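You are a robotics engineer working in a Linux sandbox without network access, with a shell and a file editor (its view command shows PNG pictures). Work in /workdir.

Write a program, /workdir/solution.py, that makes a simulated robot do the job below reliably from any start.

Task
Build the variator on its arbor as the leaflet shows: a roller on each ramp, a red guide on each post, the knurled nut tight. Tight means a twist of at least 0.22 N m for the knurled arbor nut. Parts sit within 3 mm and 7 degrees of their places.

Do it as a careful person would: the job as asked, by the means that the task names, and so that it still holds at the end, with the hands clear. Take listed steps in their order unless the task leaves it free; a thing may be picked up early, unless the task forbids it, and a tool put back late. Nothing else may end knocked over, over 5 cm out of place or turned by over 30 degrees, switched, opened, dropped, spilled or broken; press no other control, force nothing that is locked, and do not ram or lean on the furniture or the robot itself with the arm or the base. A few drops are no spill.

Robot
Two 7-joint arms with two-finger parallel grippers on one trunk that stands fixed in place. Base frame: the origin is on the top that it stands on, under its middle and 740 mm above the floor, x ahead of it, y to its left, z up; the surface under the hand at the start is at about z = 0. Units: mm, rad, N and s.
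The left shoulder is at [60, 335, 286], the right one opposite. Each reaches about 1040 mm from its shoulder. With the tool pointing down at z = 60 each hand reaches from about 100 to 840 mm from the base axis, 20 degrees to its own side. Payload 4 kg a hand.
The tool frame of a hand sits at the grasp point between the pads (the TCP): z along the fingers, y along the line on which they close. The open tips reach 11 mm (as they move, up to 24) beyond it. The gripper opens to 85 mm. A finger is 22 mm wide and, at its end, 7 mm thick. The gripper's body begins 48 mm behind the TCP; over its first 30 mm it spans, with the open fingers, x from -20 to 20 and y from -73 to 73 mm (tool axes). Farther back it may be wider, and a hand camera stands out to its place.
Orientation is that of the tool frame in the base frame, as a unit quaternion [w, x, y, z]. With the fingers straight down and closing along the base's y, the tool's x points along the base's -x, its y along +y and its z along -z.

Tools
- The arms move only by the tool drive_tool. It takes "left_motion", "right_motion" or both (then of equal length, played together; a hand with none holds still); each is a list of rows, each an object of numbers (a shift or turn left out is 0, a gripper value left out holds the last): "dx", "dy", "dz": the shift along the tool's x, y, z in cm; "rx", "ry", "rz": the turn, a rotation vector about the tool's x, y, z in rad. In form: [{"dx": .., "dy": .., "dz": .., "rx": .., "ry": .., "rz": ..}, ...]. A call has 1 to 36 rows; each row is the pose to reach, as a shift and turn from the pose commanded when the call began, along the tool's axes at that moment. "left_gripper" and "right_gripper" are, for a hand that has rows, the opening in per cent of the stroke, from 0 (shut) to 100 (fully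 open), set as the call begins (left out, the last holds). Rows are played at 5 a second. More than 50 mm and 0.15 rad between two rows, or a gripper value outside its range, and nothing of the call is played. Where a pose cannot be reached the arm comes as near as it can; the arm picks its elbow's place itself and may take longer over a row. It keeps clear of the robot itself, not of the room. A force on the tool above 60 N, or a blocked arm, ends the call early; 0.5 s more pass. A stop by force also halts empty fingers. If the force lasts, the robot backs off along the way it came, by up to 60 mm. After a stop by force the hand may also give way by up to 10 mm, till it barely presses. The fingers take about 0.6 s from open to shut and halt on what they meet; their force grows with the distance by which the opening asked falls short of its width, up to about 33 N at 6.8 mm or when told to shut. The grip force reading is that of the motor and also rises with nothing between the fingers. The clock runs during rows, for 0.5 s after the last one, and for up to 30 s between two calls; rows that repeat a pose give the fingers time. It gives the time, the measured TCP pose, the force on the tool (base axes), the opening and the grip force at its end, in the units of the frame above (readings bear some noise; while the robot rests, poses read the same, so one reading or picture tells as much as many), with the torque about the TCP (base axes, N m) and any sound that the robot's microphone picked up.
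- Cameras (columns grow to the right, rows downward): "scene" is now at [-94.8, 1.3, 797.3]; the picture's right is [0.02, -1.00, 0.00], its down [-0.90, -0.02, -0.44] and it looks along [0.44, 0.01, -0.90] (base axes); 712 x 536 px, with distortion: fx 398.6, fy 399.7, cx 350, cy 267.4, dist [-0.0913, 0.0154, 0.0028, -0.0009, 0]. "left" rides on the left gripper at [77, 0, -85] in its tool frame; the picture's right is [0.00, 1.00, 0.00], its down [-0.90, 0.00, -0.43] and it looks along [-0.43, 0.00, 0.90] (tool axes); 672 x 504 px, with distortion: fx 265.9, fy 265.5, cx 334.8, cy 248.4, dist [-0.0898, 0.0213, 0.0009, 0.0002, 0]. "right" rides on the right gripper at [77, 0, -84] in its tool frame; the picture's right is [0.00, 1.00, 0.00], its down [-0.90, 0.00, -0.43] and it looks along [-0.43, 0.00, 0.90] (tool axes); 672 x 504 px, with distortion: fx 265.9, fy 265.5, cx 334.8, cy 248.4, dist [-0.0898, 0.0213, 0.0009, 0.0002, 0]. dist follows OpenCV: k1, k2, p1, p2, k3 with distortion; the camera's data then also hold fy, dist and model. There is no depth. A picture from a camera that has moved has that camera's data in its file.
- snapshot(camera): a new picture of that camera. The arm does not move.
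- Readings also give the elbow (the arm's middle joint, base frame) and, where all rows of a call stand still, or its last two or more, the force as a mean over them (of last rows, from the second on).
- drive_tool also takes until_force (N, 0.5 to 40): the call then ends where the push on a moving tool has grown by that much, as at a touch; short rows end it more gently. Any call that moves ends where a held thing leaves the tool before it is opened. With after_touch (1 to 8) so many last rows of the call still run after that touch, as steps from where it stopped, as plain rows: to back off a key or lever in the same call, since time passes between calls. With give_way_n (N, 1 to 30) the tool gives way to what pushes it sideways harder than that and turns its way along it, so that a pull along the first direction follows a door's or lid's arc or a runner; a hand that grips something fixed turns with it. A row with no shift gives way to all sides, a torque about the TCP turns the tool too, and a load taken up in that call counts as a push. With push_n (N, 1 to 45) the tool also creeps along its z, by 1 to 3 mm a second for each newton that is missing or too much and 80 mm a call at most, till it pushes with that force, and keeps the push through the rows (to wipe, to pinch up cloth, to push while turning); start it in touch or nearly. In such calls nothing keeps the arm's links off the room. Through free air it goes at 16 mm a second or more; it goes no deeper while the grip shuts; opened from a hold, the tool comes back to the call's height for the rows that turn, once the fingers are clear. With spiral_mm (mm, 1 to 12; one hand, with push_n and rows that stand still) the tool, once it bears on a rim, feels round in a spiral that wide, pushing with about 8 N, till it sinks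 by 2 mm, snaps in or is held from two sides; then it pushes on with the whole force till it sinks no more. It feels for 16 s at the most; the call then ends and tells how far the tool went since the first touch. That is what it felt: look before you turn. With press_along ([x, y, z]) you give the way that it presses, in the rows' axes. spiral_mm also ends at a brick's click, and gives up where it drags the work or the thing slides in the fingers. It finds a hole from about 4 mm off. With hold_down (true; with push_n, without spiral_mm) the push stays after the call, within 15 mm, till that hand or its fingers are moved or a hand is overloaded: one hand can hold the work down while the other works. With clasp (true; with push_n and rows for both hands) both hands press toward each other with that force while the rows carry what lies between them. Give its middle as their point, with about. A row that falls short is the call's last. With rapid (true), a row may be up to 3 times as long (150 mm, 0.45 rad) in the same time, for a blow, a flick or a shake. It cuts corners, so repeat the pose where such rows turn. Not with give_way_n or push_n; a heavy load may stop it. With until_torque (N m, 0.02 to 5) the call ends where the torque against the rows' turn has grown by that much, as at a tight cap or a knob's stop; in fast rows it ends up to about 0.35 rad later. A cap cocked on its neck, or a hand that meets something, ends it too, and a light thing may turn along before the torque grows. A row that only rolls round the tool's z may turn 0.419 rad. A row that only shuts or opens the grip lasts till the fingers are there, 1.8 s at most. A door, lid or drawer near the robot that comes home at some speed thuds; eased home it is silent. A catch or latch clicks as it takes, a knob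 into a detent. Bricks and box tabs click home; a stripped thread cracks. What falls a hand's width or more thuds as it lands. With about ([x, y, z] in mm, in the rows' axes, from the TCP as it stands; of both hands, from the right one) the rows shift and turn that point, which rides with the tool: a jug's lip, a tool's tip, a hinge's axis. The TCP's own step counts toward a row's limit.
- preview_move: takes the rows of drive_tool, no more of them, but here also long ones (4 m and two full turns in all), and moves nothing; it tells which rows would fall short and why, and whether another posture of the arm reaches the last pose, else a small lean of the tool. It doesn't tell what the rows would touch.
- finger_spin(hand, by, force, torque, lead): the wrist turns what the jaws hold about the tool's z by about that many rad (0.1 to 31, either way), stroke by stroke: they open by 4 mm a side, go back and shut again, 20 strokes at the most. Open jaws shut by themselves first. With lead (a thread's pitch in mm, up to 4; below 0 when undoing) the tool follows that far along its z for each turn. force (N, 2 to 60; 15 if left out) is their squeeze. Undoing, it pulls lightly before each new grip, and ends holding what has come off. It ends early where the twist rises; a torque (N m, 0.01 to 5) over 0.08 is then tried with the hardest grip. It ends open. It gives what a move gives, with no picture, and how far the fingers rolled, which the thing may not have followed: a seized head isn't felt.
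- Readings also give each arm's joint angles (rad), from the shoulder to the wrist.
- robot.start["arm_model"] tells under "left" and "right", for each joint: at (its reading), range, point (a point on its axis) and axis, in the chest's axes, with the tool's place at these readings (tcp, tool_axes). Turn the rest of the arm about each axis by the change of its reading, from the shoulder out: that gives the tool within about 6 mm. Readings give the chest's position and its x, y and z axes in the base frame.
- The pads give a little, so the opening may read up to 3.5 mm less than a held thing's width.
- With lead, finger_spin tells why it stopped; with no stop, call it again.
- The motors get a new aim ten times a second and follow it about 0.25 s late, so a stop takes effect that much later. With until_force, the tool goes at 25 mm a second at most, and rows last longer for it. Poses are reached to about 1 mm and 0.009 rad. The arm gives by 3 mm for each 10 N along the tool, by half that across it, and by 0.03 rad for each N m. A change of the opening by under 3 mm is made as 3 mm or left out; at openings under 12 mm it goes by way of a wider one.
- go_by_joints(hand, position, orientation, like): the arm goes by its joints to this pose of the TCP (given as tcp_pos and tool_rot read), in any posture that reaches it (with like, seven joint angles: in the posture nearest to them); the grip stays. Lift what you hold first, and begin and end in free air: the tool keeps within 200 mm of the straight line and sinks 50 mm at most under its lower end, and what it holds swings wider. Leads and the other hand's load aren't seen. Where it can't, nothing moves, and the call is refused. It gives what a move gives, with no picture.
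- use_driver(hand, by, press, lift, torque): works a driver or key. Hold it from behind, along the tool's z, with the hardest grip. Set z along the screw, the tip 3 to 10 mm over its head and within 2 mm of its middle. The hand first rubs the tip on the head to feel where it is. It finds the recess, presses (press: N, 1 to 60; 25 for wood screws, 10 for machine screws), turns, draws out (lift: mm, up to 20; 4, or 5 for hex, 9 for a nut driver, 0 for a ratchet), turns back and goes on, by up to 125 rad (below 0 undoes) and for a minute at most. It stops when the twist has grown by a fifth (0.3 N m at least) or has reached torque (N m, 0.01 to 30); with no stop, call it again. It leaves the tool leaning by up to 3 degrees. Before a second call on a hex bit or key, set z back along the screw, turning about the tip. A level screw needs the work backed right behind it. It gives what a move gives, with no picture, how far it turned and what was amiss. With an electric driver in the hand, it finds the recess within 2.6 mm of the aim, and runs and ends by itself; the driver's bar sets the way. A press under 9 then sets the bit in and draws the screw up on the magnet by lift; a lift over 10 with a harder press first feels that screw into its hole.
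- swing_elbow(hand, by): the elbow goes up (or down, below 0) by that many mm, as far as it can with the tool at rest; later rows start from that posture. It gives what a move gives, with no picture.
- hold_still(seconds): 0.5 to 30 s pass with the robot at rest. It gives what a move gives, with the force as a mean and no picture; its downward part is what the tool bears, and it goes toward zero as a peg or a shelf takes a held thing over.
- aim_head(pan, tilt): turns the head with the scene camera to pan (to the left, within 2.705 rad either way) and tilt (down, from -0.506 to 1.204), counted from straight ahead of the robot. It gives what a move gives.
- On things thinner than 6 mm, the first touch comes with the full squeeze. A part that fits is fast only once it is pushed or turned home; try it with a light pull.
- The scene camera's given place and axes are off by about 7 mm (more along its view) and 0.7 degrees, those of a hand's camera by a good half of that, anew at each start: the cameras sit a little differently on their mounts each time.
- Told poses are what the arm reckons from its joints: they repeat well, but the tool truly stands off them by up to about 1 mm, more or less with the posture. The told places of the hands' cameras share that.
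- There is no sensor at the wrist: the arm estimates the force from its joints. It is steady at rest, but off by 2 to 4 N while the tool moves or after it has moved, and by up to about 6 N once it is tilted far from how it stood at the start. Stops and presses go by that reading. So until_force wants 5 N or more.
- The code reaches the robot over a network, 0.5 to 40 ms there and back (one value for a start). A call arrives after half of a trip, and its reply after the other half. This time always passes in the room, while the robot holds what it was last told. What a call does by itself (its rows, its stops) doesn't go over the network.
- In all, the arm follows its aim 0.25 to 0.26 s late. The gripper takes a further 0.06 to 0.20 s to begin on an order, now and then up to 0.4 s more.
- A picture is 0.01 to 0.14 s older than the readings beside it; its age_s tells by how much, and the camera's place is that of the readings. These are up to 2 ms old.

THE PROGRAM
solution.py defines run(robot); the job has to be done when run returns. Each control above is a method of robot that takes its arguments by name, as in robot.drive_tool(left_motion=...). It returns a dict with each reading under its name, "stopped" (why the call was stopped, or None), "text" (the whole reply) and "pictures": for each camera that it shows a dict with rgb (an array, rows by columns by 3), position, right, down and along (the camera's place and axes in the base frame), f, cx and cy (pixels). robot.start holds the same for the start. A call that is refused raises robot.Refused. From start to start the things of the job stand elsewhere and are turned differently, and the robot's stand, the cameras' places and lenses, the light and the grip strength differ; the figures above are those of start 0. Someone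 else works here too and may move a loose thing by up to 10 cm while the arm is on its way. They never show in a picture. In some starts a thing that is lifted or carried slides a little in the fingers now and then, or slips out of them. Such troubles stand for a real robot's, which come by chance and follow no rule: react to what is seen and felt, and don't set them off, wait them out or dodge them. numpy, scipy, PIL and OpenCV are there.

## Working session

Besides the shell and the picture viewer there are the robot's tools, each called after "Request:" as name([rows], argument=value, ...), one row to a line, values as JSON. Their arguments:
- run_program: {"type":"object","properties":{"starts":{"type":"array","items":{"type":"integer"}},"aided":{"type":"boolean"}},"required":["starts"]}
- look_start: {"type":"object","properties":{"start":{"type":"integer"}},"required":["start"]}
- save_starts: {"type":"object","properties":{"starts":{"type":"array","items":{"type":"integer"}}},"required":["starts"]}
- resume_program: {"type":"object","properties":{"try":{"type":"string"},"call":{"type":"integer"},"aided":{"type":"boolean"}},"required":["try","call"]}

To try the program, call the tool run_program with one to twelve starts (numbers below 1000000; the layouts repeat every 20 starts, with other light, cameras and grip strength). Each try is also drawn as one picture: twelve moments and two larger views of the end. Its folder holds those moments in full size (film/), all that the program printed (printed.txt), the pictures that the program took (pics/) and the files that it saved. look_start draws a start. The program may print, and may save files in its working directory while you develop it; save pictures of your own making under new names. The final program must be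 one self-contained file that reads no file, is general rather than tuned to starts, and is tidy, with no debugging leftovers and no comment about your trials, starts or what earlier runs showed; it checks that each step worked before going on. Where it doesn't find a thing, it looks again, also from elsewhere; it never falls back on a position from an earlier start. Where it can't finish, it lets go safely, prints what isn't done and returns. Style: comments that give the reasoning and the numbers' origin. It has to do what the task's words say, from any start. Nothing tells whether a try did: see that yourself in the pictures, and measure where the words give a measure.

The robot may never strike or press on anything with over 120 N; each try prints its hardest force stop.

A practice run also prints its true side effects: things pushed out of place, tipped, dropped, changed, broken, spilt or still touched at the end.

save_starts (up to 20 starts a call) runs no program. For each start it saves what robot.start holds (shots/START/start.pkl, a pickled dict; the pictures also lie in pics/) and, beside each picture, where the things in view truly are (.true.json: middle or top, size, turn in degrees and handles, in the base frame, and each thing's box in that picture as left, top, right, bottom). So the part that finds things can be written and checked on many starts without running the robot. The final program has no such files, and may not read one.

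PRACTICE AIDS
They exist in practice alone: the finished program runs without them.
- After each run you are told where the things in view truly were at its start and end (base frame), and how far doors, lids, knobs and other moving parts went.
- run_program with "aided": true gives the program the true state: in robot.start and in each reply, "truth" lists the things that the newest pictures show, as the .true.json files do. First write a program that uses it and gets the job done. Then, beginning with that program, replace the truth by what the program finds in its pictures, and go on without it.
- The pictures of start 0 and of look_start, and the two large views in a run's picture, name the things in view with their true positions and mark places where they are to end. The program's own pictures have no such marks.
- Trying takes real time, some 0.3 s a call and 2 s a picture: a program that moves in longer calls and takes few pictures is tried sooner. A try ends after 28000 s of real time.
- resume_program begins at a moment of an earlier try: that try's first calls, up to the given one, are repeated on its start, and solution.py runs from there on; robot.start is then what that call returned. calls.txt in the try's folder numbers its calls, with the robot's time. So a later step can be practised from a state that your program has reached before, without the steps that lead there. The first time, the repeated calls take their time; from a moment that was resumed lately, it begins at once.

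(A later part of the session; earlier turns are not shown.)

```bash
cd /workdir; cat src/30_vision.py src/40_arm.py
```

```text
# ---------------------------------------------------------------- pictures

class View:
    """One picture, with the camera's pose and what of the hand stands in its way."""

    def __init__(self, picture, fix=np.eye(4), hand=()):
        u, _, v = np.linalg.svd(np.array([picture[k] for k in ("right", "down", "along")], float).T)
        self.told = pose(picture["position"], u @ v)
        self.pose = self.told @ fix
        self.focal = np.array([picture["f"], picture.get("fy", picture["f"])])
        self.middle = np.array([picture["cx"], picture["cy"]])
        self.lens = picture.get("dist", np.zeros(5))
        self.rgb = np.asarray(picture["rgb"], np.uint8)
        self.hand = list(hand)
        # The grain: what is left of the brightness after taking off its local mean.
        grey = self.rgb.mean(2, dtype=np.float32)
        self.grain = 1.5 * float(np.median(np.abs(grey - cv2.blur(grey, (3, 3))))) + 0.3

    @property
    def eye(self):
        return self.pose[:3, 3]

    def project(self, points):
        """Pixels of points; those that are far out of view go to (-99, -99)."""
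        c = (points - self.eye) @ self.pose[:3, :3]
        depth = np.maximum(c[..., 2], 1e-3)
        x, y = c[..., 0] / depth, c[..., 1] / depth
        k1, k2, p1, p2, k3 = self.lens
        r2 = np.minimum(x * x + y * y, 4.0)
        scale = 1 + r2 * (k1 + r2 * (k2 + r2 * k3))
        flat = np.stack([x * scale + 2 * p1 * x * y + p2 * (r2 + 2 * x * x),
                         y * scale + 2 * p2 * x * y + p1 * (r2 + 2 * y * y)], -1)
        return np.where((r2 < 4.0)[..., None], flat * self.focal + self.middle, -99.0)

    def ray(self, pixel):
        flat = (np.reshape(pixel, (1, 1, 2)) - self.middle) / self.focal
        return unit(self.pose[:3, :3] @ [*cv2.undistortPoints(flat, np.eye(3), np.array(self.lens, float))[0, 0], 1])

    def onto(self, pixel, height):
        """Where a pixel's ray meets a level plane."""
        ray = self.ray(pixel)
        return self.eye + ray * (height - self.eye[2]) / ray[2]

    def within(self, pixels, border=4):
        return ((pixels > border) & (pixels < np.array(self.rgb.shape[1::-1]) - 1 - border)).all(-1)

    def sees(self, points, others=()):
        """Which points are in the picture and behind neither the hand nor the (shape, pose) others."""
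        seen = self.within(self.project(points))
        for things, grow in ((self.hand, 0.6), (others, -0.3)):
            for shape, T in things:
                back = inverse(T)
                seen &= ~shape.hides(apply(back, points), apply(back, self.eye), grow)
        return seen

    # Derived pictures take up to 4 MB each, so only the latest few are kept.

    @lru_cache(maxsize=5)
    def smooth(self):
        return cv2.GaussianBlur(self.rgb.astype(np.float32), (0, 0), 0.6)

    @lru_cache(maxsize=8)
    def colour(self, name):
        """How surely each pixel has this colour, 0 to 1. Ratios of channels hold in light and shade.

        The limits for red and yellow lie halfway between those parts and the wood. The blue is
        so dull that a colour cast can mimic it, so it counts from the picture's usual colour."""
        red, green, blue = np.log(self.smooth() + 8).transpose(2, 0, 1)
        excess = {"red": red - green - 0.43, "yellow": green - blue - 0.52,
                  "blue": blue - green - np.median(blue - green) - 0.22}[name]
        return np.clip(0.5 + excess / 0.2, 0, 1)

    @lru_cache(maxsize=12)
    def field(self, blur):
        """Each pixel's edge direction as a vector of twice its angle, of length up to 1.

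        Metal shows brighter or darker than its ground from view to view, so only an edge's
        direction is used, not its sign; changes as weak as the grain fade out."""
        if blur:
            return cv2.GaussianBlur(self.field(0), (0, 0), blur)
        smooth = self.smooth()
        gx, gy = cv2.Scharr(smooth, -1, 1, 0) / 32, cv2.Scharr(smooth, -1, 0, 1) / 32
        field = np.dstack([(gx * gx - gy * gy).sum(2), (2 * gx * gy).sum(2)])
        return field / ((gx * gx + gy * gy).sum(2) + (3 + 1.5 * self.grain) ** 2)[..., None]

    def clutter(self):
        """High where edges run in many directions, as on any part; straight edges and wood grain cancel."""
        field = self.field(0)
        return (cv2.GaussianBlur(np.linalg.norm(field, axis=2), (0, 0), 6)
                - np.linalg.norm(cv2.GaussianBlur(field, (0, 0), 6), axis=2))


def sample(image, pixels, how=cv2.INTER_LINEAR):
    """Values of a picture at an (n, m, 2) array of pixels."""
    return cv2.remap(image, np.asarray(pixels, np.float32), None, how)


def visible_edges(shape, T, view, others=()):
    """The shape's edge samples that the view shows: points, their pixels, and the normals there."""
    eye = apply(inverse(T), view.eye)
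    own, tangents = shape.edges(eye)
    free = ~shape.hides(own, eye, -0.25)
    points, tangents = apply(T, own[free]), tangents[free] @ T[:3, :3].T
    # An edge that points nearly at the camera has no usable direction in the picture.
    keep = view.sees(points, others) & (np.abs((unit(points - view.eye) * tangents).sum(1)) < 0.94)
    points, tangents = points[keep], tangents[keep]
    pixels = view.project(points)
    return points, pixels, unit(view.project(points + 0.1 * tangents) - pixels)[:, ::-1] * [1, -1]


def agreement(view, pixels, normals, blur):
    """How well the picture's edges at (n, m, 2) pixels run across the m normals: -1 to 1."""
    x, y = normals.astype(np.float32).T
    field = sample(view.field(blur), pixels)
    return field[..., 0] * (x * x - y * y) + field[..., 1] * (2 * x * y)


def match(shape, T, views, others=()):
    """Share of the shape's edges that the views show in their places: about 0 to 1.

    The worse direction in each picture counts, so that one long edge of the board, say, makes no match."""
    total, count = 0.0, 20
    for view in views:
        _, pixels, normals = visible_edges(shape, T, view, others)
        found = agreement(view, pixels[None], normals, 0)[0] if len(pixels) else np.zeros(0)
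        shown, due = normals.T * found @ normals, normals.T @ normals + 2 * np.eye(2)
        total += len(pixels) * (0.7 * eigvalsh(shown, due)[0] + 0.3 * np.trace(shown) / np.trace(due))
        count += len(pixels)
    return total / count


def search(shape, poses, offsets, views, blur, others=()):
    """For each pose its best shift among the offsets: a list of (score, pose), best first."""
    middle = np.mean([T[:3, 3] for T in poses], axis=0)
    moves = [(view.project(middle + offsets) - view.project(middle))[:, None].astype(np.float32) for view in views]
    results = []
    for T in poses:
        total, count = np.zeros(len(offsets)), 10
        for view, move in zip(views, moves):
            _, pixels, normals = visible_edges(shape, T, view, others)
            if len(pixels):
                every = 1 + len(pixels) // 70
                total += every * agreement(view, pixels[::every].astype(np.float32) + move,
                                           normals[::every], blur).sum(1)
                count += len(pixels)
        best = total.argmax()
        results.append((total[best] / count, shift(*offsets[best]) @ T))
    return sorted(results, key=lambda r: -r[0])


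def edge_offsets(view, pixels, normals, reach):
    """From each pixel along its normal: the way to the likeliest edge, and its weight (0 to 1)."""
    along = steps(reach + 1.5, 0.5)
    line = sample(view.smooth(), pixels[:, None] + along[:, None] * normals[:, None],
                  cv2.INTER_CUBIC)
    slope = np.linalg.norm(line[:, 2:] - line[:, :-2], axis=2)
    before, at, after = slope[:, :-2], slope[:, 1:-1], slope[:, 2:]
    along = along[2:-2]
    merit = np.sqrt(at) * np.exp(-(along / reach) ** 2) * ((at >= before) & (at > after))
    pick = np.arange(len(pixels)), merit.argmax(1)
    before, at, after = before[pick], at[pick], after[pick]
    fine = 0.25 * (after - before) / np.maximum(2 * at - before - after, 1e-6)
    weight = (merit[pick] > 0) * at ** 2 / (at ** 2 + (8 + 3 * view.grain) ** 2)
    return along[pick[1]] + np.clip(fine, -0.25, 0.25), weight


def edge_equations(shape, T, view, reach, others=()):
    """Linear equations for a small motion of the shape (shift, turn about its origin; base axes).

    Gives rows, the offsets in pixels that they should make, and weights in which stray edges
    count little."""
    points, pixels, normals = visible_edges(shape, T, view, others)
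    if not len(points):
        return np.zeros((0, 6)), np.zeros(0), np.zeros(0)
    offsets, weights = edge_offsets(view, pixels, normals, reach)
    pull = np.stack([((view.project(points + 0.1 * e) - pixels) * normals).sum(1) * 10
                     for e in np.eye(3)], 1)
    rows = np.hstack([pull, np.cross(points - T[:3, 3], pull)])
    return rows, offsets, weights / (1 + (offsets / (0.45 * reach)) ** 2)


def fit(shape, T, views, slack, reach=3.0, others=(), axes=np.eye(3)):
    """Draw the shape onto the pictures' edges, starting up to reach pixels off.

    slack: how far it is expected to be off, as three shifts and three turns along axes."""
    basis = np.kron(np.eye(2), axes) * np.asarray(slack, float)
    moved = np.zeros(6)
    for now in np.r_[np.geomspace(reach, 1.5, 4), 1.5, 1.5]:
        rows, offsets, weights = map(np.concatenate, zip(
            *(edge_equations(shape, T, view, now, others) for view in views)))
        rows = rows @ basis
        # Neighbouring samples err together, so each counts as a measure good to one pixel.
        step = np.linalg.solve(rows.T * weights @ rows + np.eye(6), rows.T @ (weights * offsets) - moved)
        moved += step
        step = basis @ step
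        T = pose(T[:3, 3] + step[:3], pose(turn=step[3:])[:3, :3] @ T[:3, :3])
    return T


# ---------------------------------------------------------------- the arms

class Miss(Exception):
    """A step did not work; the work is looked at anew and the step is tried again."""


UPPER_ARM, FOREARM, WRIST = 420.8, 314.4, 309.5     # link lengths, from the arm model's joints
ROW_MM, ROW_RAD = 40.0, 0.125                       # a little under the limits of a row


def blend(A, B, share):
    """The pose that lies this share of the way from A to B."""
    return pose(A[:3, 3] + share * (B[:3, 3] - A[:3, 3]),
                pose(turn=share * rotvec(B @ inverse(A)))[:3, :3] @ A[:3, :3])


def differ(A, B):
    """Distance and angle between two poses."""
    return np.linalg.norm(A[:3, 3] - B[:3, 3]), np.linalg.norm(rotvec(B @ inverse(A)))


class Arm:
    """One arm with its gripper and camera."""

    def __init__(self, robot, name):
        self.robot, self.name = robot, name
        foot, shoulder = robot.start["arm_model"][name]["point"][:2]
        self.shoulder = np.array([foot[0], foot[1], shoulder[2]]) + robot.start["chest position"]
        self.side = np.sign(self.shoulder[1])
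        self.fix = np.eye(4)        # from the camera's told pose to its true one
        self.load = None            # the part in the fingers
        self.grip = None            # the tool's pose in that part's axes
        self.span = None            # the part's width between the pads
        self.barred = []            # poses that it could not get to
        self.read(robot.start)

    def read(self, reply):
        w, *xyz = reply[self.name + "_tool_rot"]
        self.tcp = pose(reply[self.name + "_tcp_pos"], Rotation.from_quat([*xyz, w]).as_matrix())
        self.aim = self.tcp         # the commanded pose, which rows count from
        self.width = reply[self.name + "_width"]
        self.moment = np.array(reply[self.name + "_moment"])
        self.force = np.array(reply[self.name + "_force"])  #DEV
        self.wound = self.side * reply[self.name + "_joint angles"][6]      # about the tool's roll
        return reply

    def holding(self):
        """Whether the jaws stand at the load's width; the pads give by up to 3.5 mm."""
        return -4 < self.width - self.span < 2

    def check_grip(self):
        if self.load and not self.holding():
            raise Miss(f"the {self.load.kind.name} has slipped out of the fingers")

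    def look(self):
        hand = [(fingers(int(round(self.width))), self.tcp)]
        return View(self.robot.snapshot(camera=self.name)["pictures"][self.name], self.fix, hand)

    # -- reach

    def stretch(self, T):
        """For an array of tool poses, how far each joint is from the middle (0) to the end (1) of its range.

        The joints are worked out for an elbow that stays up. Where they near their ends the arm
        swings its elbow low instead, and nothing keeps that off the table."""
        z, y = T[:, :3, 2], T[:, :3, 1]
        wrist = T[:, :3, 3] - WRIST * z - self.shoulder
        span, along = np.linalg.norm(wrist, axis=1), unit(wrist)
        level = unit(np.cross(UP, along))
        dip = np.arccos(np.clip((FOREARM ** 2 + span ** 2 - UPPER_ARM ** 2) / (2 * FOREARM * span), -1, 1))
        fore = along * np.cos(dip)[:, None] - np.cross(along, level) * np.sin(dip)[:, None]
        hinge = unit(np.cross(fore, z))
        bend = np.arccos(np.clip((fore * z).sum(1), -1, 1))
        twist = np.arccos(np.clip((level * hinge).sum(1), -1, 1))
        roll = np.arccos(np.clip(-(hinge * y).sum(1), -1, 1))
        inward = -self.side * np.arctan2(wrist[:, 1], wrist[:, 0])
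        return np.abs([(span - 490) / 230, (bend - 1.07) / 0.88, twist / 1.9, roll / 2.45,
                       (inward - 0.1) / 1.5, np.minimum(np.hypot(*wrist[:, :2].T) - 400, 0) / 190])

    def strain(self, T):
        """How awkward each of an array of tool poses is; infinite where it is out of reach."""
        shares = self.stretch(T)
        return np.where(shares.max(0) < 1, (shares ** 6).sum(0) + 0.1 * shares[3] ** 2, np.inf)

    def facing(self, point, roll=0.0, lean=(0.0, 0.0)):
        """Tool pose at a point. Roll and lean count from the arm's own direction to that point."""
        return (pose(point) @ spin(z=heading(point - self.shoulder)) @ spin(*lean)
                @ OUTWARD @ spin(z=roll))

    def polar(self, T, wound=0.0):
        """A pose as the wrist's bearing and distance, the TCP's height, the lean and the roll.

        Paths that are even in these go round the arm's foot and never wind up the last joint."""
        wrist = T[:3, 3] - WRIST * T[:3, 2] - self.shoulder
        R = spin(z=-heading(wrist)) @ T
        lean = unit(np.cross(-UP, R[:3, 2])) * slant(-R[:3, 2])
        roll = wound + wrap(heading((OUTWARD @ spin(*-lean) @ R)[:3, 0]) - wound)
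        return np.array([heading(wrist), np.hypot(*wrist[:2]), T[2, 3], *lean[:2], roll])

    @property
    def posture(self):
        """The present pose in those terms. The last joint tells which way round a roll near half a turn is."""
        return self.polar(self.aim, self.wound)

    def unpolar(self, values):
        bearing, distance, height, lean_x, lean_y, roll = values
        T = spin(z=bearing) @ shift(distance) @ spin(lean_x, lean_y) @ OUTWARD @ spin(z=roll) @ shift(z=WRIST)
        return shift(*self.shoulder[:2], height - T[2, 3]) @ T

    # -- motion

    def rows(self, poses):
        rows, turn = [], np.zeros(3)
        for S in inverse(self.aim) @ np.array(poses):
            # Past half a turn the rotation vector has to go on growing instead of flipping.
            short = rotvec(S)
            turn = min(short, short - 2 * PI * unit(short), key=lambda r: np.linalg.norm(r - turn))
            rows.append(dict(zip(("dx", "dy", "dz", "rx", "ry", "rz"), np.r_[S[:3, 3] / 10, turn].tolist())))
            if np.linalg.norm(turn) > 5.4:
                break
        return {self.name + "_motion": rows}

    def drive(self, poses, width=None, free=True, **how):
        """Play poses as rows, and tell why the call was stopped, if it was."""
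        order = self.rows(poses)
        if width is not None:
            order[self.name + "_gripper"] = float(np.clip(width / 0.85, 0, 100))
        way = differ(self.aim, poses[-1])[0]
        stopped = self.read(self.robot.drive_tool(**order, **how))["stopped"]
        if not stopped and np.greater(differ(self.tcp, poses[-1]), (8, 0.1)).any():
            stopped = "it fell short"
        if not stopped:
            # The commanded pose is not told. It is reckoned along, and in free air drawn toward the
            # reading: only a little after short moves, since the joints stick by up to a millimetre.
            self.aim = blend(poses[-1], self.tcp, free * min(0.8, 0.15 + way / 300))
        return stopped

    def follow(self, path, width=None, pace=1.0):
        """Go along path(0..1) in free air, starting and stopping gently."""
        shares = np.linspace(0, 1, 41)
        poses = [path(s) for s in shares]
        effort = np.cumsum([0] + [np.max(np.divide(differ(a, b), (ROW_MM, ROW_RAD))) / pace + 1e-6
                                  for a, b in zip(poses, poses[1:])])
        calls = int(np.ceil(effort[-1] / 20))
        count = int(effort[-1] / calls) + 3
        speed = np.minimum(np.minimum(np.arange(1, count + 1), np.arange(count, 0, -1)), 2.0)
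        for call in range(calls):
            marks = (call + np.cumsum(speed) / speed.sum()) * effort[-1] / calls
            poses = [path(s) for s in np.interp(marks, effort, shares)]
            stopped = self.drive(poses, width)
            self.check_grip()
            if stopped:
                self.barred.append(path(1))
                raise Miss(f"the {self.name} arm was held up: {stopped}")

    def move(self, goal, width=None, pace=1.0):
        start = self.aim
        self.follow(lambda s: blend(start, goal, s), width, pace)

    def allowed(self, poses):
        """Whether the robot itself finds all these poses in reach and clear of its own body."""
        return not any("fall short" in key for key in self.robot.preview_move(**self.rows(poses)))

    def feel(self, goal, way, force, step):
        """Come to goal from the side that way points to, in rows of this step; tell if a touch ended it.

        The tool trails its aim by up to a millimetre, but steadily while it keeps its direction.
        So the rows count from the reading, and the first of them takes that error out."""
        while True:
            self.aim = self.tcp
            length = (self.tcp[:3, 3] - goal[:3, 3]) @ way
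            count = max(1, int(np.ceil(length / step)))
            poses = [pose(way * length * (1 - (k + 1) / count)) @ goal for k in range(min(count, 36))]
            stopped = self.drive(poses, free=False, until_force=force)
            self.check_grip()
            if stopped or count <= 36:
                return bool(stopped)

    def jaws(self, width):
        self.drive([self.aim], width, free=False)
```

```bash
cd /workdir; cat src/50_bench.py src/70_planning.py
```

```text
# ---------------------------------------------------------------- the bench

class Part:
    def __init__(self, kind):
        self.kind = kind
        self.pose = None        # where it was last seen or put
        self.fitted = False     # seen in its seat
        self.tight = False      # the nut only: its twist has been felt
        self.staged = 0         # times that it was set down to be gripped anew
        self.poked = 0          # times that it was dragged for want of room


class Bench:
    """What is known of the work place, and the ways of the arms through it."""

    def __init__(self, robot):
        self.arms = [Arm(robot, name) for name in ("left", "right")]
        self.active = None      # the arm that is not parked
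        self.parts = [Part(kind) for kind in ORDER for _ in range(kind.count)]
        # The robot's trunk and the arms' feet.
        self.body = [(Shape().tube(0, 55, 0, 800), np.eye(4))]
        self.body += [(Shape().tube(0, 48, 0, 340), pose([*arm.shoulder[:2], 0])) for arm in self.arms]
        self.arbor = self.board = self.leaflet = None
        self.snags = []         # tool poses at which a grip failed, as on a peg or chock, which are not modelled

    def of(self, kind):
        return [part for part in self.parts if part.kind is kind]

    @property
    def floors(self):
        return [(TABLE, np.eye(4))] + [(BOARD, self.board)] * (self.board is not None)

    @property
    def screens(self):
        """The tall things that no part can lie on."""
        if self.leaflet is None:
            return self.body
        return self.body + [(LEAFLET, self.leaflet), (WALL, pose(self.leaflet[:3, 3], self.board[:3, :3]))]

    def solids(self, but=None):
        """(shape, pose) of all that stands on the table or the board, but for one part."""
        things = [(ARBOR, self.arbor), (CLEATS, self.arbor)]
        things += [(part.kind.shape, part.pose) for part in self.parts if part is not but]
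        return self.screens + [thing for thing in things if thing[1] is not None]

    def floor(self, points):
        """Height of what a part would lie on there: table, board, arbor base, pulley or plate."""
        heights = np.zeros(points.shape[:-1])
        for (low, high, _), T in ((BOARD.boxes[0], self.board), (ARBOR.boxes[0], self.arbor)):
            p = apply(inverse(T), points)[..., :2]
            heights[((p > low[:2]) & (p < high[:2])).all(-1)] = high[2]
        for part, top in zip(self.of(PULLEY) + self.of(PLATE), (11.3, 3.5)):
            if part.fitted:
                heights[np.linalg.norm(points[..., :2] - part.pose[:2, 3], axis=-1) < 48] = part.pose[2, 3] + top
        return heights

    def room(self, points, solids, least=30.0):
        """Least distance of the points from these solids, as far as it is under least."""
        for shape, T in solids:
            own = apply(inverse(T), points)
            low, high = shape.bounds
            near = own[((own > low - least) & (own < high + least)).all(1)]
            if len(near):
                least = min(least, shape.gap(near).min())
        return least

    def freedom(self, arm, T, width):
        """Room round the hand at a pose, and round what it holds."""
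        points = hand_points(int(round(width)))
        if arm.load:
            points = np.vstack([points, apply(inverse(arm.grip), arm.load.kind.cloud)])
        return self.room(apply(T, points), self.floors + self.solids(arm.load))

    def route(self, arm, goal, width):
        """The lowest arch from the arm's pose to goal that is in reach and clear, or None."""
        a, b = arm.posture, arm.polar(goal)
        ends = np.array([self.freedom(arm, arm.aim, width), max(self.freedom(arm, goal, width), 1)])
        # An arm that stands beyond a limit may go on from there, and a wound wrist may unwind.
        limits = np.maximum(arm.stretch(arm.aim[None]), 1) + 0.05
        limits[3] += abs(a[5]) > 2.4
        shares = np.linspace(0, 1, int(np.clip(np.abs((b - a) / (0.05, 20, 20, 0.1, 0.1, 0.2)).max(), 5, 35)) + 1)
        # An arch may also draw the wrist toward 450 mm from the foot, away from the leaflet and the trunk.
        for rise, draw in sorted(grid([0, 25, 60, 110, 170], [0, 0.5, 1]), key=lambda arch: arch @ (1, 45)):
            def path(s):
                values = a + (b - a) * s * s * (3 - 2 * s)
                values[1:3] += np.sin(PI * s) * np.array([draw * (450 - values[1]), rise])
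                return arm.unpolar(values)
            poses = np.array([path(s) for s in shares[1:]])
            # The arm lags and cuts corners, so it keeps 18 mm off things, except near the ends.
            ways = np.linalg.norm(poses[:, None, :3, 3] - [arm.aim[:3, 3], goal[:3, 3]], axis=2)
            needs = np.minimum((ends + 0.15 * ways).min(1), 19) - 1
            if ((arm.stretch(poses) < limits).all()
                    and all(self.freedom(arm, T, width) > need for T, need in zip(poses, needs))
                    and arm.allowed(poses)):
                return path
        return None

    def travel(self, arm, goal, width=None):
        """Take an arm to goal; one arm works at a time, so the other is parked first."""
        if self.active not in (None, arm):
            self.park(self.active)
        self.active, widest = arm, max(arm.width, width or 0)
        path = self.route(arm, goal, widest)
        if path is None:
            # No single arch does it, so the way is split at an easy pose high above the bench.
            bearing, _, _, _, _, roll = (arm.posture + arm.polar(goal)) / 2
            path = self.route(arm, arm.unpolar((bearing, 420, 200, 0, 0, roll)), widest)
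            if path is not None:
                arm.follow(path)
                path = self.route(arm, goal, widest)
        if path is None:
            arm.barred.append(goal)
            raise Miss(f"no clear way for the {arm.name} arm")
        arm.follow(path, width)

    def park(self, arm):
        """Out to its own side, where it is clear of the work and out of the pictures."""
        self.travel(arm, arm.facing(arm.shoulder + (170, arm.side * 250, 0)))
        self.active = None


# ---------------------------------------------------------------- the arbor and the cameras

def blobs(mask, least=4):
    """Middles of a mask's patches in pixels, the largest first."""
    _, _, stats, middles = cv2.connectedComponentsWithStats(mask.astype(np.uint8))
    return [middles[k] for k in np.argsort(-stats[:, 4]) if k and stats[k, 4] >= least]


def find_arbor(view):
    """The arbor's pose in a picture from the head, or None. Its base is the one large blue thing."""
    best, found = 0.4, None
    for pixel in blobs(view.colour("blue") > 0.5, 300)[:8]:
        x, y, _ = view.onto(pixel, 28)
        poses = [pose((x, y, 0), (0, 0, yaw)) for yaw in steps(0.7, 0.05)]
        T = search(ARBOR, poses, grid(steps(24, 2), steps(24, 2), [0]), [view], 1.0)[0][1]
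        T = fit(ARBOR, T, [view], (5, 5, 0, 0, 0, 0.05))
        score = match(ARBOR, T, [view])
        if score > best:
            best, found = score, T
    return found


def find_leaflet(view, arbor):
    """The leaflet's pose in the arbor's axes, from a picture from the head.

    That camera's told pose is rough, so the board's outline serves as the ruler."""
    board = fit(BOARD, arbor, [view], (3, 3, 15, 0.01, 0.01, 0.02), 6)
    poses = [board @ pose((x, y, 0), (0, 0, yaw))
             for x, y, yaw in grid(np.arange(120, 260, 20), steps(200, 40), steps(0.2, 0.04))]
    found = search(LEAFLET, poses, grid(steps(10, 3.3), steps(20, 4), [0]), [view], 1.5)[:8]
    found = [fit(LEAFLET, T, [view], (10, 10, 1, 0.005, 0.01, 0.03), 4) for _, T in found]
    return inverse(board) @ max(found, key=lambda T: match(LEAFLET, T, [view]))


# Roll, lean and the arbor's place in tool axes for the views that measure a hand camera's mount.
# Rolls show its place across the tool, leans its place along it, and offsets how it is turned.
MOUNT_VIEWS = [(0.0, (0, 0), (45, 0, 150)), (0.0, (0, 0), (40, 95, 125)), (0.0, (0, 0), (40, -95, 125)),
               (0.9, (0.3, 0), (55, 0, 125)), (1.9, (0, 0), (25, 30, 135)), (0.4, (0, 0.35), (60, -30, 125)),
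               (-0.9, (-0.3, 0), (55, 0, 125)), (-1.9, (0, 0), (25, -30, 135))]


def adjust(views, guesses, fix, arbor):
    """The camera's mount and the arbor's pose that agree best with all views. Corrects the views."""
    sights = []
    for view, seen in zip(views, guesses):
        for pixels in (6, 2):
            seen = fit(ARBOR, seen, [view], (10, 10, 10, 0.03, 0.03, 0.03), pixels)
        rows, _, weights = edge_equations(ARBOR, seen, view, 1.5)
        # A view errs by its edges (a pixel each) and by the arm's own pose (0.3 mm, 2 mrad).
        doubt = np.linalg.inv(rows.T * weights @ rows + 1e-3 * np.eye(6))
        doubt += np.diag(np.repeat([0.3, 0.002], 3) ** 2)
        sights.append((view, seen, np.linalg.cholesky(np.linalg.inv(doubt)).T))

    def poses(p):
        return pose(p[:3], p[3:6]), pose((*p[6:8], 0), (0, 0, p[8]))

    def misfit(p):
        fix, arbor = poses(p)
        errors = [p[:6] / (4, 4, 6, 0.01, 0.01, 0.01)]
        for view, seen, weight in sights:
            due = view.pose @ inverse(view.told @ fix) @ arbor
            errors.append(weight @ np.r_[due[:3, 3] - seen[:3, 3], rotvec(due @ inverse(seen))])
        return np.concatenate(errors)

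    start = np.r_[fix[:3, 3], rotvec(fix), arbor[:2, 3], heading(arbor[:3, 0])]
    fix, arbor = poses(least_squares(misfit, start, x_scale="jac", loss="huber", f_scale=2.0).x)
    for view in views:
        view.pose = view.told @ fix
    return fix, arbor


def calibrate(bench, arm):
    """Measure a hand camera's mount and the arbor's pose together.

    The told mount is off by about 5 mm, and the guides have half a millimetre of play."""
    views, arbor = [], bench.arbor
    for roll, lean, place in MOUNT_VIEWS:
        try:
            bench.travel(arm, arm.facing(apply(arbor, (0, 0, 28)), roll, lean) @ shift(*np.negative(place)), 85)
        except Miss:
            continue
        view = arm.look()
        near = steps(15 if views else 39, 1.5)
        score, seen = search(ARBOR, [arbor @ spin(z=yaw) for yaw in steps(0.04, 0.02)],
                             grid(near, near, [0]), [view], 1.5)[0]
        if score > 0.12:
            arm.fix, arbor = adjust(views + [view], [arbor] * len(views) + [seen], arm.fix, arbor)
            views.append(view)
    views = [view for view in views if match(ARBOR, arbor, [view]) > 0.35]
    if len(views) < 4:
        raise Miss(f"the {arm.name} camera did not see the arbor well enough")
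    arm.fix, bench.arbor = adjust(views, [arbor] * len(views), arm.fix, arbor)


# ---------------------------------------------------------------- planning

# What a part can catch on as it comes down: the pocket's walls, the post, or else the shaft's top.
CATCH = {ROLLER: STACK[PULLEY] + 19.1, GUIDE: STACK[PULLEY] + 41}
STEEPEST = 1.06     # lean of the tool, 60 degrees: beyond it the finger links meet the table
PICK_PLAY = 7       # the jaws open this much wider than a part to come down round it
GRAZE = 0.7         # the tips may bear on the floor by this much; the arm gives 0.3 mm for each N


def nearest_twin(kind, T, seat):
    """Of all the turns in which a part fills the seat alike, the one nearest to the pose T."""
    if kind.round:
        axis = seat[:3, 2] * (1 if seat[:3, 2] @ T[:3, 2] >= 0 else -1)
        turn = unit(np.cross(T[:3, 2], axis)) * np.arccos(min(1.0, T[:3, 2] @ axis))
        return pose(seat[:3, 3], pose(turn=turn)[:3, :3] @ T[:3, :3])
    return min(seat @ kind.twins, key=lambda S: differ(S, T)[1])


def seats(bench, kind):
    """The places where parts of this kind belong."""
    pulley, plate = bench.of(PULLEY)[0].pose, bench.of(PLATE)[0].pose
    if kind is ROLLER:
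        # It comes to rest at the foot of its ramp, 25 mm from the axis; the fingers need 1.5 mm more.
        return [pulley @ pocket @ shift(26.5, 0, 20.3) @ spin(x=PI / 2) for pocket in SIXTHS]
    if kind is GUIDE:
        # Its slot has to take the post and its foot the plate's notch, so it goes midway between them.
        midway = blend(pulley @ shift(z=33), nearest_twin(PLATE, pulley, plate), 0.5)
        return [midway @ post @ shift(38.4, 0, 3.5) for post in THIRDS]
    turn = heading((pulley if kind is PLATE else bench.arbor)[:3, 0])
    return [pose(bench.arbor[:3, 3] + STACK[kind] * UP, (0, 0, turn))]


def free_seats(bench, kind):
    taken = [part.pose for part in bench.of(kind) if part.fitted]
    return [seat for seat in seats(bench, kind) if all(apart(seat, T) > 8 for T in taken)]


def on_axis(grip):
    """Whether a hold has the part's middle on the tool's axis, as it must be for the wrist to spin it."""
    return np.hypot(*inverse(grip)[:2, 3]) < 1.5


def way_out(tool):
    """The most upward way along which open pads slide off a part."""
    return unit(UP - tool[:3, 1] * tool[2, 1])


class Station:
    """Where a part is gripped or let go: for each hold, the costs of the part's likeliest poses there.

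    Reach and lean are rated for all at once; the slow test for clearance is made only of the favourites."""

    CHOICE = 60         # poses that are kept for each hold

    def __init__(self, bench, arm, part, holds, usable, poses, costs, lean, play, drop=0.0):
        self.bench, self.arm, self.part, self.holds, self.poses = bench, arm, part, holds, np.array(poses)
        self.play, self.drop = play, drop       # how much wider the jaws open; how high it may be let go
        self.usual = 0.6 + 0.2 * drop           # stands for the cost of clearance until that is tested
        self.rises = {}
        self.places = np.zeros((len(holds), self.CHOICE), int)
        self.costs = np.full(self.places.shape, np.inf)
        floors, ups = bench.floor(self.poses[:, :3, 3]), self.poses[:, 2, :3]
        for hold in np.flatnonzero(usable):
            grip, width, _ = holds[hold]
            leans, slopes = slant(-(ups @ grip[:3, :3])), np.abs(ups @ grip[:3, 1])
            places = np.flatnonzero((leans <= lean) & (slopes < 0.5))
            lowest = (ups[places] @ apply(grip, hand_corners(width)).T).min(1) + self.poses[places, 2, 3]
            places = places[lowest + drop + GRAZE > floors[places]]
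            if len(places):
                rated = (costs + 2 * leans + 2.5 * leans ** 4 + 3 * slopes)[places]
                rated += arm.strain(self.poses[places] @ grip)
                best = np.argsort(rated)[:self.CHOICE]
                self.places[hold, :len(best)], self.costs[hold, :len(best)] = places[best], rated[best] + self.usual
        self.least = self.costs.min(1)

    def clearance(self, T, grip, width):
        """The cost of bringing the hand here: infinite if it would touch anything."""
        bench, tool = self.bench, T @ grip
        others, shut = bench.solids(self.part), apply(tool, hand_points(round(width)))
        barred = sum(np.less(differ(tool, S), (70, 0.4)).all() for S in self.arm.barred)
        if (barred > 1 or bench.room(shut, bench.floors, 1) < -GRAZE or bench.room(shut, others, 1) < 0.4
                or bench.room(apply(tool, WRIST_POINTS), others, 13) < 13):
            return np.inf
        opened = apply(tool, hand_points(round(width + self.play)))
        swept = np.vstack([opened + rise * way_out(tool) for rise in (0, 8, 22)])
        # Beside the board the fingers have to pass its edge, which is known to a millimetre or so.
        room = min(bench.room(swept, others, 6), bench.room(swept[swept[:, 2] < BOARD_TOP - 1], bench.floors[1:], 7) - 1)
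        if room < 0.4 or bench.room(swept, [(self.part.kind.shape, T)], 1) < 0.4:
            return np.inf
        # The robot stops an arm some 15 to 30 mm short of its own body.
        aloof = bench.room(apply(tool, hand_points(85)), bench.body, 32)
        snags = sum(apart(tool, snag) < 12 and abs(tool[:3, 1] @ snag[:3, 1]) > 0.9 for snag in bench.snags)
        return 0.15 * (6 - room) + 0.3 * (32 - aloof) + 3 * snags + 8 * barred

    def settle(self, hold):
        """Test the favourite for a hold. Gives (the part's pose, its rise) if that was tested before."""
        which = hold, self.costs[hold].argmin()
        T, (grip, width, _) = self.poses[self.places[which]], self.holds[hold]
        if which in self.rises:
            return T, self.rises[which]
        best = np.inf, 0.0
        for rise in np.arange(self.drop, -0.1, -0.75):
            cost = self.clearance(shift(z=rise) @ T, grip, width) + 0.25 * rise
            if cost >= best[0]:
                break
            best = cost, rise
        self.costs[which] += best[0] - self.usual
        self.rises[which], self.least[hold] = best[1], self.costs[hold].min()
        return None


def cheapest(choices):
    """The best of (arm, costs of the holds, stations): (cost, arm, hold, stations, their results), or None."""
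    while True:
        totals = [costs + sum(station.least for station in stations) for _, costs, stations in choices]
        best = int(np.argmin([total.min() for total in totals]))
        hold, (arm, _, stations) = int(totals[best].argmin()), choices[best]
        if totals[best][hold] == np.inf:
            return None
        results = []
        for station in stations:
            results.append(station.settle(hold))
            if results[-1] is None:
                break
        else:
            return totals[best][hold], arm, hold, stations, results


def reach_for(bench, part, holds, lean, play):
    """The best way to get at a part that stays where it is: (arm, grip, width)."""
    costs, everyone = np.array([cost for _, _, cost in holds]), np.ones(len(holds), bool)
    poses = part.pose @ (part.kind.twins if play else np.eye(4)[None])
    best = cheapest([(arm, costs, [Station(bench, arm, part, holds, everyone, poses,
                                           0.6 * (arm is not bench.active), lean, play)]) for arm in bench.arms])
    if best is None:
        raise Miss(f"no way was found to get at the {part.kind.name}")
    _, arm, hold, _, [(T, _)] = best
    return arm, inverse(part.pose) @ T @ holds[hold][0], holds[hold][1]


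def pokes(part):
    """Holds with shut jaws whose tips stand just above the part's highest point."""
    cloud = apply(part.pose, part.kind.cloud)
    top = cloud[cloud[:, 2] > cloud[:, 2].max() - 0.7].mean(0)
    return [(inverse(part.pose) @ pose(top + 2 * UP) @ turn @ spin(y=lean) @ OUTWARD
             @ shift(x, y, -fingertip(0) - 11 * np.tan(abs(lean))), 0, 0.1 * np.hypot(x, y))
            for turn, (lean, x, y) in product(yaws(12), grid([0, -0.5, 0.5], [0, -8, 8], [0, -4, 4]))]


def ease_of_regrip(bench, kind, turn, spot):
    """The cost of taking a part up again that is set down so, with the arm that suits it."""
    lean = slant(turn[:3, 2]) / 2 * (kind is not ROLLER)
    if not 0.3 < lean < 1.25:       # upright, or upside down and so two moves from it
        return min(arm.strain(arm.facing(spot + 30 * UP)[None])[0] for arm in bench.arms)
    # To be stood up it is gripped from half way toward its top, with the camera on the low side.
    tool = pose(spot + 12 * UP, (0, 0, heading(turn[:3, 2]))) @ spin(y=lean) @ OUTWARD @ shift(z=-24)
    cost = min(arm.strain(tool[None])[0] for arm in bench.arms)
    clear = cost < np.inf and bench.room(apply(tool, hand_points(24)), bench.floors + bench.solids(), 4) > 3
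    return cost if clear else np.inf


def goals(bench, part, spots):
    """Where a part may be put, the best sorts first: (least cost, poses, their costs, lean, play, drop)."""
    kind = part.kind
    # The nut is spun by the wrist, so the tool has to stand along the shaft. Between the posts and the
    # other rollers there is room only for upright fingers that open by a millimetre each.
    lean, play = {ROLLER: (0.12, 2), NUT: (0.12, 8)}.get(kind, (0.55, 6))
    shifts = (0, -1, 1) if kind is ROLLER else (0,)         # a roller finds the foot of its ramp by itself
    poses = [seat @ shift(x) @ kind.twins for seat in free_seats(bench, kind) for x in shifts]
    yield 0.0, np.vstack(poses), 0.0, lean, play, kind.drop

    def like(turn):
        if kind.round:
            return abs(abs(part.pose[2, 2]) - abs(turn[2, 2])) < 0.1
        return part.pose[2, :3] @ turn[2, :3] > 0.95

    ready = kind.rests[0]
    again = 3 * like(ready) + 20 * (like(ready) and part.staged > 0)
    # Let go at a tilt of 15 degrees, well short of toppling, a part rocks back onto its foot.
    tipped = [spin(y=a) for a in (0.26, -0.26)] + [spin(x=a) for a in (0.26, -0.26)] * (not kind.round)
    sorts = [(2.0 + again, [ready]), (6.0 + again, [T @ ready for T in tipped] * (not like(ready))),
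             (14.0, [turn for turn in kind.rests[1:] if not like(turn)] * (not like(ready) and not kind.round)),
             (26.0, [turn for turn in kind.rests[1:] if like(turn)])]
    for least, rests in sorted(sorts, key=lambda sort: sort[0]):
        poses, costs = [], []
        for rest, yaw in product(rests, yaws(16)):
            lying = kind.lying(yaw @ rest, (0, 0, 0)) @ (kind.twins if kind is ROLLER else kind.twins[::24])
            for spot in spots:
                way = apart(part.pose, pose(spot)) + apart(pose(spot), bench.arbor)
                cost = ease_of_regrip(bench, kind, yaw @ rest, spot) + way / 700
                if cost < 4:
                    poses.extend(pose(spot) @ lying)
                    costs.extend([least + cost] * len(lying))
        if poses:
            yield least, poses, np.array(costs), STEEPEST, PICK_PLAY, 0.75


class Stuck(Miss):
    """No hold and goal go together: the fingers lack room, or the part sits badly in them."""


class Plan:
    """How a part is moved once: to its seat, or to a bare spot where it can be gripped better."""

    def __init__(self, bench, part, spots, holder=None):
        """With a holder, that arm has the part already and only its goal is chosen."""
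        kind = part.kind
        holds = [(holder.grip, holder.span, 0.0)] if holder else kind.holds
        costs, everyone = np.array([cost for _, _, cost in holds]), np.ones(len(holds), bool)
        picks = {holder: []} if holder else {
            arm: [Station(bench, arm, part, holds, everyone, part.pose @ kind.twins,
                          0.6 * (arm is not bench.active), STEEPEST, PICK_PLAY)] for arm in bench.arms}
        best, choices = None, []
        for least, *goal in goals(bench, part, spots):
            if best and best[0] < least + 2:
                break
            for arm, pick in picks.items():
                usable = np.isfinite(pick[0].least) if pick else everyone
                if kind is NUT and least == 0:
                    usable = usable & [on_axis(grip) for grip, _, _ in holds]
                choices.append((arm, costs, pick + [Station(bench, arm, part, holds, usable, *goal)]))
            best = cheapest(choices)
            if best and best[0] < 4:
                break
        if best is None:
            raise Stuck(f"no way was found to move the {kind.name}")
        self.cost, self.arm, hold, stations, results = best
        grip, self.span, _ = holds[hold]
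        self.grip = grip if holder else inverse(part.pose) @ results[0][0] @ grip
        goal, self.rise = results[-1]
        self.goal = goal @ grip @ inverse(self.grip)
        self.play = stations[-1].play
        self.seating = apart(self.goal, bench.arbor) < 50
        self.catch = CATCH.get(kind, SHAFT_TOP) - apply(self.goal, kind.cloud)[:, 2].min() - self.rise
```

```bash
cd /workdir; ls runs/025_start118 runs/025_start118/film | head -40; sed -n 505,515p runs/025_start118/calls.txt | cut -c1-200; cat /tmp/pp.py; cat /tmp/tr.py; cat dev/lib.py; cat dev/p_job.py dev/rec.py
```

```text
runs/025_start118:
calls.txt
film
film.png
log.txt
pics
printed.txt
rec.pkl
solution.py
states.pkl

runs/025_start118/film:
00_0s.png
01_37s.png
02_75s.png
03_143s.png
04_204s.png
05_304s.png
06_377s.png
07_518s.png
08_715s.png
09_890s.png
10_1045s.png
11_1169s.png
505 538.5 s drive_tool
506 540.4 s drive_tool
507 541.6 s drive_tool
508 543.7 s drive_tool
509 543.8 s preview_move
510 546.1 s drive_tool
511 547.2 s drive_tool
512 547.4 s preview_move
513 550.5 s drive_tool
514 550.5 s snapshot
515 550.6 s preview_move
# pp.py RUN half calls...: crops round the TCP
exec(open('/workdir/dev/lib.py').read())
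V=run_views('runs/'+sys.argv[1]);h=float(sys.argv[2])
ns=[max(k for k in V if k<=int(a)) for a in sys.argv[3:]];print(ns)
ims=[crop(V[n],h,380) if h else cv2.resize(V[n].rgb,(506,380)) for n in ns]
while len(ims)%3 and len(ims)>3: ims.append(ims[0]*0)
cam.save('a.png',np.vstack([np.hstack(ims[i:i+3]) for i in range(0,len(ims),3)]))
exec(open('/workdir/dev/lib.py').read())
R=records('runs/'+sys.argv[1]);keys=sys.argv[2].split(',');a,b=int(sys.argv[3]),int(sys.argv[4]);last=None
for i,(n,k,r) in enumerate(R):
    if a<=i<=b and r.get('truth'):
        s=' | '.join(f"{x['name'][-8:]} {x['centre']} t{x['tilt']} y{x['yaw']}" for x in r['truth'] if any(q in x['name'] for q in keys))
        if s!=last: print(i,n,s)
        last=s
import sys,glob,pickle,json; sys.path.insert(0,'/workdir/dev')
import cam
exec(compile(''.join(open(f).read() for f in sorted(glob.glob('/workdir/src/*.py'))),'src','exec'))
_log=lambda *a:print(*a)
np.set_printoptions(precision=2,suppress=True,linewidth=200)
def records(run):
    out=[]
    with open(f'{run}/rec.pkl','rb') as f:
        while True:
            try: out.append(pickle.load(f))
            except EOFError: return out
def unpack(p): return {**p,'rgb':cv2.imdecode(p['rgb'],cv2.IMREAD_COLOR)}
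def asdict(v): return dict(position=v.eye,right=v.pose[:3,0],down=v.pose[:3,1],along=v.pose[:3,2],f=v.focal[0],fy=v.focal[1],cx=v.middle[0],cy=v.middle[1],dist=v.lens,rgb=v.rgb)
def overlay(things,v,c,half,n=360,others=()):
    q=cam.aim(asdict(v),c,half,n);im=q['rgb']
    for shape,T in things:
        pts=visible_edges(shape,T,v,others)[0]
        if len(pts):
            for u in cam.proj(q,pts): cv2.circle(im,tuple(int(round(a*16)) for a in u),12,(0,255,0),-1,cv2.LINE_AA,4)
    return im
def full(things,v):
    im=v.rgb.copy()
    for shape,T in things:
        for u in visible_edges(shape,T,v)[1]: im[int(round(u[1])),int(round(u[0]))]=(0,255,0)
    return im
def truth0(s): return json.load(open(f'/workdir/shots/{s%20}/pics/000_scene.true.json'))['things']
class End(BaseException): pass
class Replay:
    class Refused(Exception): pass
    def __init__(s,run,stop=None):
        s.R=records(run); s.n=0; s.stop=stop; s.start=s._get(0)
    def _get(s,i):
        r=dict(s.R[i][2])
        if r.get('pictures'): r['pictures']={c:unpack(p) for c,p in r['pictures'].items()}
        return r
    def __getattr__(s,name):
        def call(**kw):
            if name=='preview_move' and (s.n+1>=len(s.R) or s.R[s.n+1][0]!=name): return {}
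            s.n+=1
            while s.n<len(s.R) and s.R[s.n][0]=='preview_move' and name!='preview_move': s.n+=1
            if s.n>=len(s.R) or s.n==s.stop: raise End()
            if s.R[s.n][0]!=name: print('DIVERGED at',s.n,name,s.R[s.n][0]); raise End()
            if 'refused' in s.R[s.n][2]: raise s.Refused(s.R[s.n][2]['refused'])
            return s._get(s.n)
        return call
def views_of(run,fixes=None):
    """{call number: View}"""
    R=records(run);out={};last=R[0][2]
    if fixes is None:
        st=pickle.load(open(f'{run}/state.pkl','rb'));fixes={h:st[h][0] for h in('left','right') if h in st}
    for n,(name,kw,r) in enumerate(R):
        if 'time_s' in r and 'left_tcp_pos' in r: last=r
        if name=='snapshot':
            c=kw['camera'];hand=[]
            if c!='scene':
                w,*q=last[c+'_tool_rot'];hand=[(fingers(int(round(last[c+'_width']))),pose(last[c+'_tcp_pos'],Rotation.from_quat([*q,w]).as_matrix()))]
            out[n]=View(unpack(r['pictures'][c]),fixes.get(c,np.eye(4)),hand);out[n].cam=c
    return out
def survey_of(run):
    """bench, survey views, calibration views, truth"""
    V=views_of(run);st=pickle.load(open(run+'/state.pkl','rb'));rp=Replay(run)
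    b=Bench(rp);A=st['right'][1]
    b.arbor=b.board=A;b.leaflet=A@st['leaflet']@shift(z=4)
    sv=[v for h in('left','right') for n,v in V.items() if st[h][3]<n<=st[h][4]]
    cv=[v for h in('left','right') for n,v in V.items() if st[h][2]<n<=st[h][3]]
    return b,sv,cv,truth0(int(run.split('start')[1]))
def states(run):
    out=[]
    with open(f'{run}/states.pkl','rb') as f:
        while True:
            try: out.append(pickle.load(f))
            except EOFError: return out
def run_views(run):
    f=states(run)[0]['fix'];return views_of(run,dict(left=f[0],right=f[1]))
def crop(v,half=30,n=400,z=25,things=()):
    return overlay(things,v,apply(v.hand[0][1],(0,0,z)),half,n)
_run=run; _RESUME=None
def print(*a): _log('PRINT',*a)
def _near(kind,T):
    L=_R.truth.get('all') or []
    key={'roller':'weight'}.get(kind.name,kind.name.split()[-1]); c=apply(T,kind.middle)
    L=[x for x in L if key==x['name'].split()[-1]]
    if not L: return None,c
    return min(L,key=lambda x:np.linalg.norm(c-x['centre'])),c
def _truth(kind,T,axes=np.eye(3)):
    x,c=_near(kind,T)
    return f"true-est {(np.array(x['centre'])-c)@axes} tilt {x['tilt']} yaw {x['yaw']}" if x else ''
def _held(arm):
    T=arm.tcp@inverse(arm.grip);t=_truth(arm.load.kind,T,arm.tcp[:3,:3])
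    if t: _log('     held',t,'est tilt %.0f'%np.degrees(slant(T[:3,2])))
def _found(part):
    _log('FOUND',part.kind.name,part.pose[:3,3],'tilt %.0f yaw %.1f'%(np.degrees(slant(part.pose[:3,2])),np.degrees(heading(part.pose[:3,0]))),'m %.2f'%getattr(part,'match',0),_truth(part.kind,part.pose))
def _checkpoint(job):
    b=job.bench
    st=dict(n=_R.n,arbor=b.arbor,board=b.board,leaflet=b.leaflet,fix=[a.fix for a in b.arms],active=b.active and b.active.name,
            parts=[(p.pose,p.fitted,p.staged) for p in b.parts],spots=job.spots,start={k:_R.start[k] for k in('arm_model','chest position')})
    with open('states.pkl','ab') as f: _pk.dump(st,f)
    _log('CHECKPOINT',sum(p.fitted for p in b.parts),'missing',[p.kind.name for p in b.parts if p.pose is None],'cpu %.0f'%_tm.process_time())
def _restore(job):
    if not _RESUME: return False
    st,b=_RESUME,job.bench
    b.arbor,b.board,b.leaflet,job.spots=st['arbor'],st['board'],st['leaflet'],st['spots']
    for a,f in zip(b.arms,st['fix']):
        a.fix=f
        if a.name==st['active']: b.active=a
    for p,(T,f,n) in zip(b.parts,st['parts']): p.pose,p.fitted,p.staged=T,f,n
    return True
def run(robot):
    global _R
    if _RESUME: robot.start={**_RESUME['start'],**robot.hold_still(seconds=0.5)}
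    robot=_R=_Rec(robot); t=_tm.time()
    try: _run(robot)
    except Exception:
        _log(_tb.format_exc()); _print(_tb.format_exc()[-200:])
    _print('calls',_R.n,'real %.0f s cpu %.0f s'%(_tm.time()-t,_tm.process_time()))
def _after(job): pass
def _stop(job): return False
# ---- development only: records every call for replay
import pickle as _pk, time as _tm, traceback as _tb
np.set_printoptions(precision=2,suppress=True,linewidth=200)
class _Rec:
    def __init__(s,robot):
        s._r=robot; s.start=robot.start; s.Refused=robot.Refused; s.f=open('rec.pkl','wb'); s.n=0; s.last=robot.start; s.truth={}
        s._put('start',{},robot.start)
    def _put(s,name,kw,r):
        r=dict(r)
        if r.get('pictures'):
            r['pictures']={c:{**p,'rgb':cv2.imencode('.png',np.ascontiguousarray(p['rgb']),[cv2.IMWRITE_PNG_COMPRESSION,1])[1]} for c,p in r['pictures'].items()}
        _pk.dump((name,kw,r),s.f); s.f.flush()
    def __getattr__(s,name):
        def call(**kw):
            try: r=getattr(s._r,name)(**kw)
            except s.Refused as e:
                s._put(name,kw,{'refused':str(e)}); s.n+=1; _log('REFUSED',name,str(e)[:200]); raise
            s._put(name,kw,r); s.n+=1
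            if 'time_s' in r: s.last=r
            if r.get('truth'): s.truth['all']=r['truth']
            if r.get('stopped'): _log('   stop:',name,str(r['stopped'])[:160])
            return r
        return call
_lf=None; _R=None; _print=print
def _log(*a):
    global _lf
    if _lf is None: _lf=open('log.txt','w')
    _print(f'[{_R.n if _R else 0} {_R.last["time_s"] if _R else 0:.0f}s]',*a,file=_lf,flush=True)
def _nut(arm):
    y=[x['yaw'] for x in _R.truth.get('all',[]) if x['name'].split()[-1]=='nut']
    _log('      nut',y,arm.moment[2],arm.width)
```

```bash
cd /workdir; for r in runs/025_start1{00,01,04,05,09,10,12,14,16}; do echo "== $r"; grep -E "PRINT|  twist|square" $r/log.txt | sed 's/  */ /g' | cut -c1-130; done
```

```text
== runs/025_start100
[678 927s] twist 0.53 idle 0.12 [0. 0.38 0.37 0.08 0.43 0.18 0.28 0.52 0.53]
[692 943s] PRINT The variator is built and its nut is tight.
== runs/025_start101
[377 406s] PRINT no way was found to move the roller; dragging it
[570 596s] square up -3.5
[655 656s] PRINT no clear way for the right arm
[688 676s] PRINT no clear way for the right arm
[722 695s] PRINT no clear way for the right arm
[826 1004s] twist 0.32 idle -0.02 [ 0. 0.04 0.23 0.27 0.29 0.34 0.31 0.33 0.23 0.34 0.24 0.07 0.22 0.06 0.14 0.12 0.04 0.06 0.14 0
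[839 1018s] PRINT The variator is built and its nut is tight.
== runs/025_start104
[724 1000s] twist 0.47 idle 0.24 [0. 0.41 0.34 0.4 0.43 0.51]
[737 1015s] PRINT The variator is built and its nut is tight.
== runs/025_start105
[687 956s] twist 0.47 idle 0.10 [ 0. 0.07 0.04 0.02 0.06 0.08 0.07 -0.08 0.05 0.08 0.09 0.21 0.36 0.38 0.45 0.49]
[700 971s] PRINT The variator is built and its nut is tight.
== runs/025_start109
[289 337s] PRINT the roller is no longer seen where it was
[299 343s] PRINT The roller is not where it was; looking round there.
[752 859s] twist 0.15 idle 0.06 [ 0. 0.04 0.05 0.01 0.01 -0. 0.15 0.14 0.03 0.02 0.02 0.1 0.11 0.14 -0.01 -0.03 -0.1 -0.09 -0.08 -
[819 1064s] twist 0.41 idle -0.01 [ 0. -0.15 0.23 0.35 0.33 0.38 0.44 0.23 0.16 0.13 0.13 0.04 0.1 0.14 0.16 0.03 -0.02 -0.01 0.16
[833 1080s] PRINT The variator is built and its nut is tight.
== runs/025_start110
[587 657s] PRINT the guide is no longer seen where it was
[597 663s] PRINT The guide is not where it was; looking round there.
[736 1013s] twist 0.45 idle -0.00 [ 0. 0.3 0.12 0.38 0.41 0.38 0.5 0.26 0.22 0.31 0.28 0.23 0.14 0.08 0.13 0.23 0.07 0. -0.08 -0.1
[749 1028s] PRINT The variator is built and its nut is tight.
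== runs/025_start112
[444 491s] PRINT no way was found to move the ramp plate; setting it down
[623 731s] PRINT the guide has slid in the fingers
[768 924s] square up -3.7
[888 1236s] twist 0.44 idle 0.08 [0. 0.2 0.22 0.48 0.27 0.39 0.48 0.41]
[901 1249s] PRINT The variator is built and its nut is tight.
== runs/025_start114
[607 629s] PRINT The nut is not where it was; looking round there.
[625 649s] PRINT Looking for the nut all over the bench.
[697 740s] PRINT the nut was not found
[698 745s] PRINT Looking for the nut all over the bench.
[772 1039s] twist 0.51 idle 0.12 [0. 0.21 0.22 0.34 0.4 0.4 0.43 0.6 ]
[786 1054s] PRINT The variator is built and its nut is tight.
== runs/025_start116
[568 610s] PRINT the guide has slipped out of the fingers
[696 921s] twist 0.52 idle -0.00 [ 0. -0.07 -0.13 -0.13 -0.18 -0.02 0.05 0.08 0.06 0.15 0.05 0.15 0.16 0.23 0.2 0.13 0.24 0.27 0.3
[709 935s] PRINT The variator is built and its nut is tight.
```

```bash
cd /workdir; python /tmp/pp.py 025_start118 0 514 517 520 618 631 640; python /tmp/tr.py 025_start118 plate 495 660
```

```text
[514, 517, 520, 617, 629, 638]
495 preview_move mp plate [415.0, -80.0, 26.0] t0 y-90.0
507 drive_tool mp plate [415.0, -79.0, 26.0] t0 y-90.0
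508 drive_tool mp plate [415.0, -80.0, 57.0] t0 y-90.0
510 drive_tool mp plate [349.0, 80.0, 113.0] t44 y-78.0
511 drive_tool mp plate [350.0, 80.0, 112.0] t44 y-78.0
513 drive_tool mp plate [350.0, 80.0, 112.0] t45 y-79.0
519 drive_tool mp plate [350.0, 80.0, 112.0] t45 y-80.0
531 drive_tool mp plate [353.0, 80.0, 116.0] t24 y-74.0
534 drive_tool mp plate [354.0, 82.0, 120.0] t0 y-77.0
536 drive_tool mp plate [354.0, 82.0, 120.0] t2 y-77.0
537 drive_tool mp plate [354.0, 79.0, 115.0] t34 y-66.0
624 drive_tool mp plate [345.0, 83.0, 114.0] t32 y-79.0
625 drive_tool mp plate [305.0, 4.0, 29.0] t13 y-107.0
```

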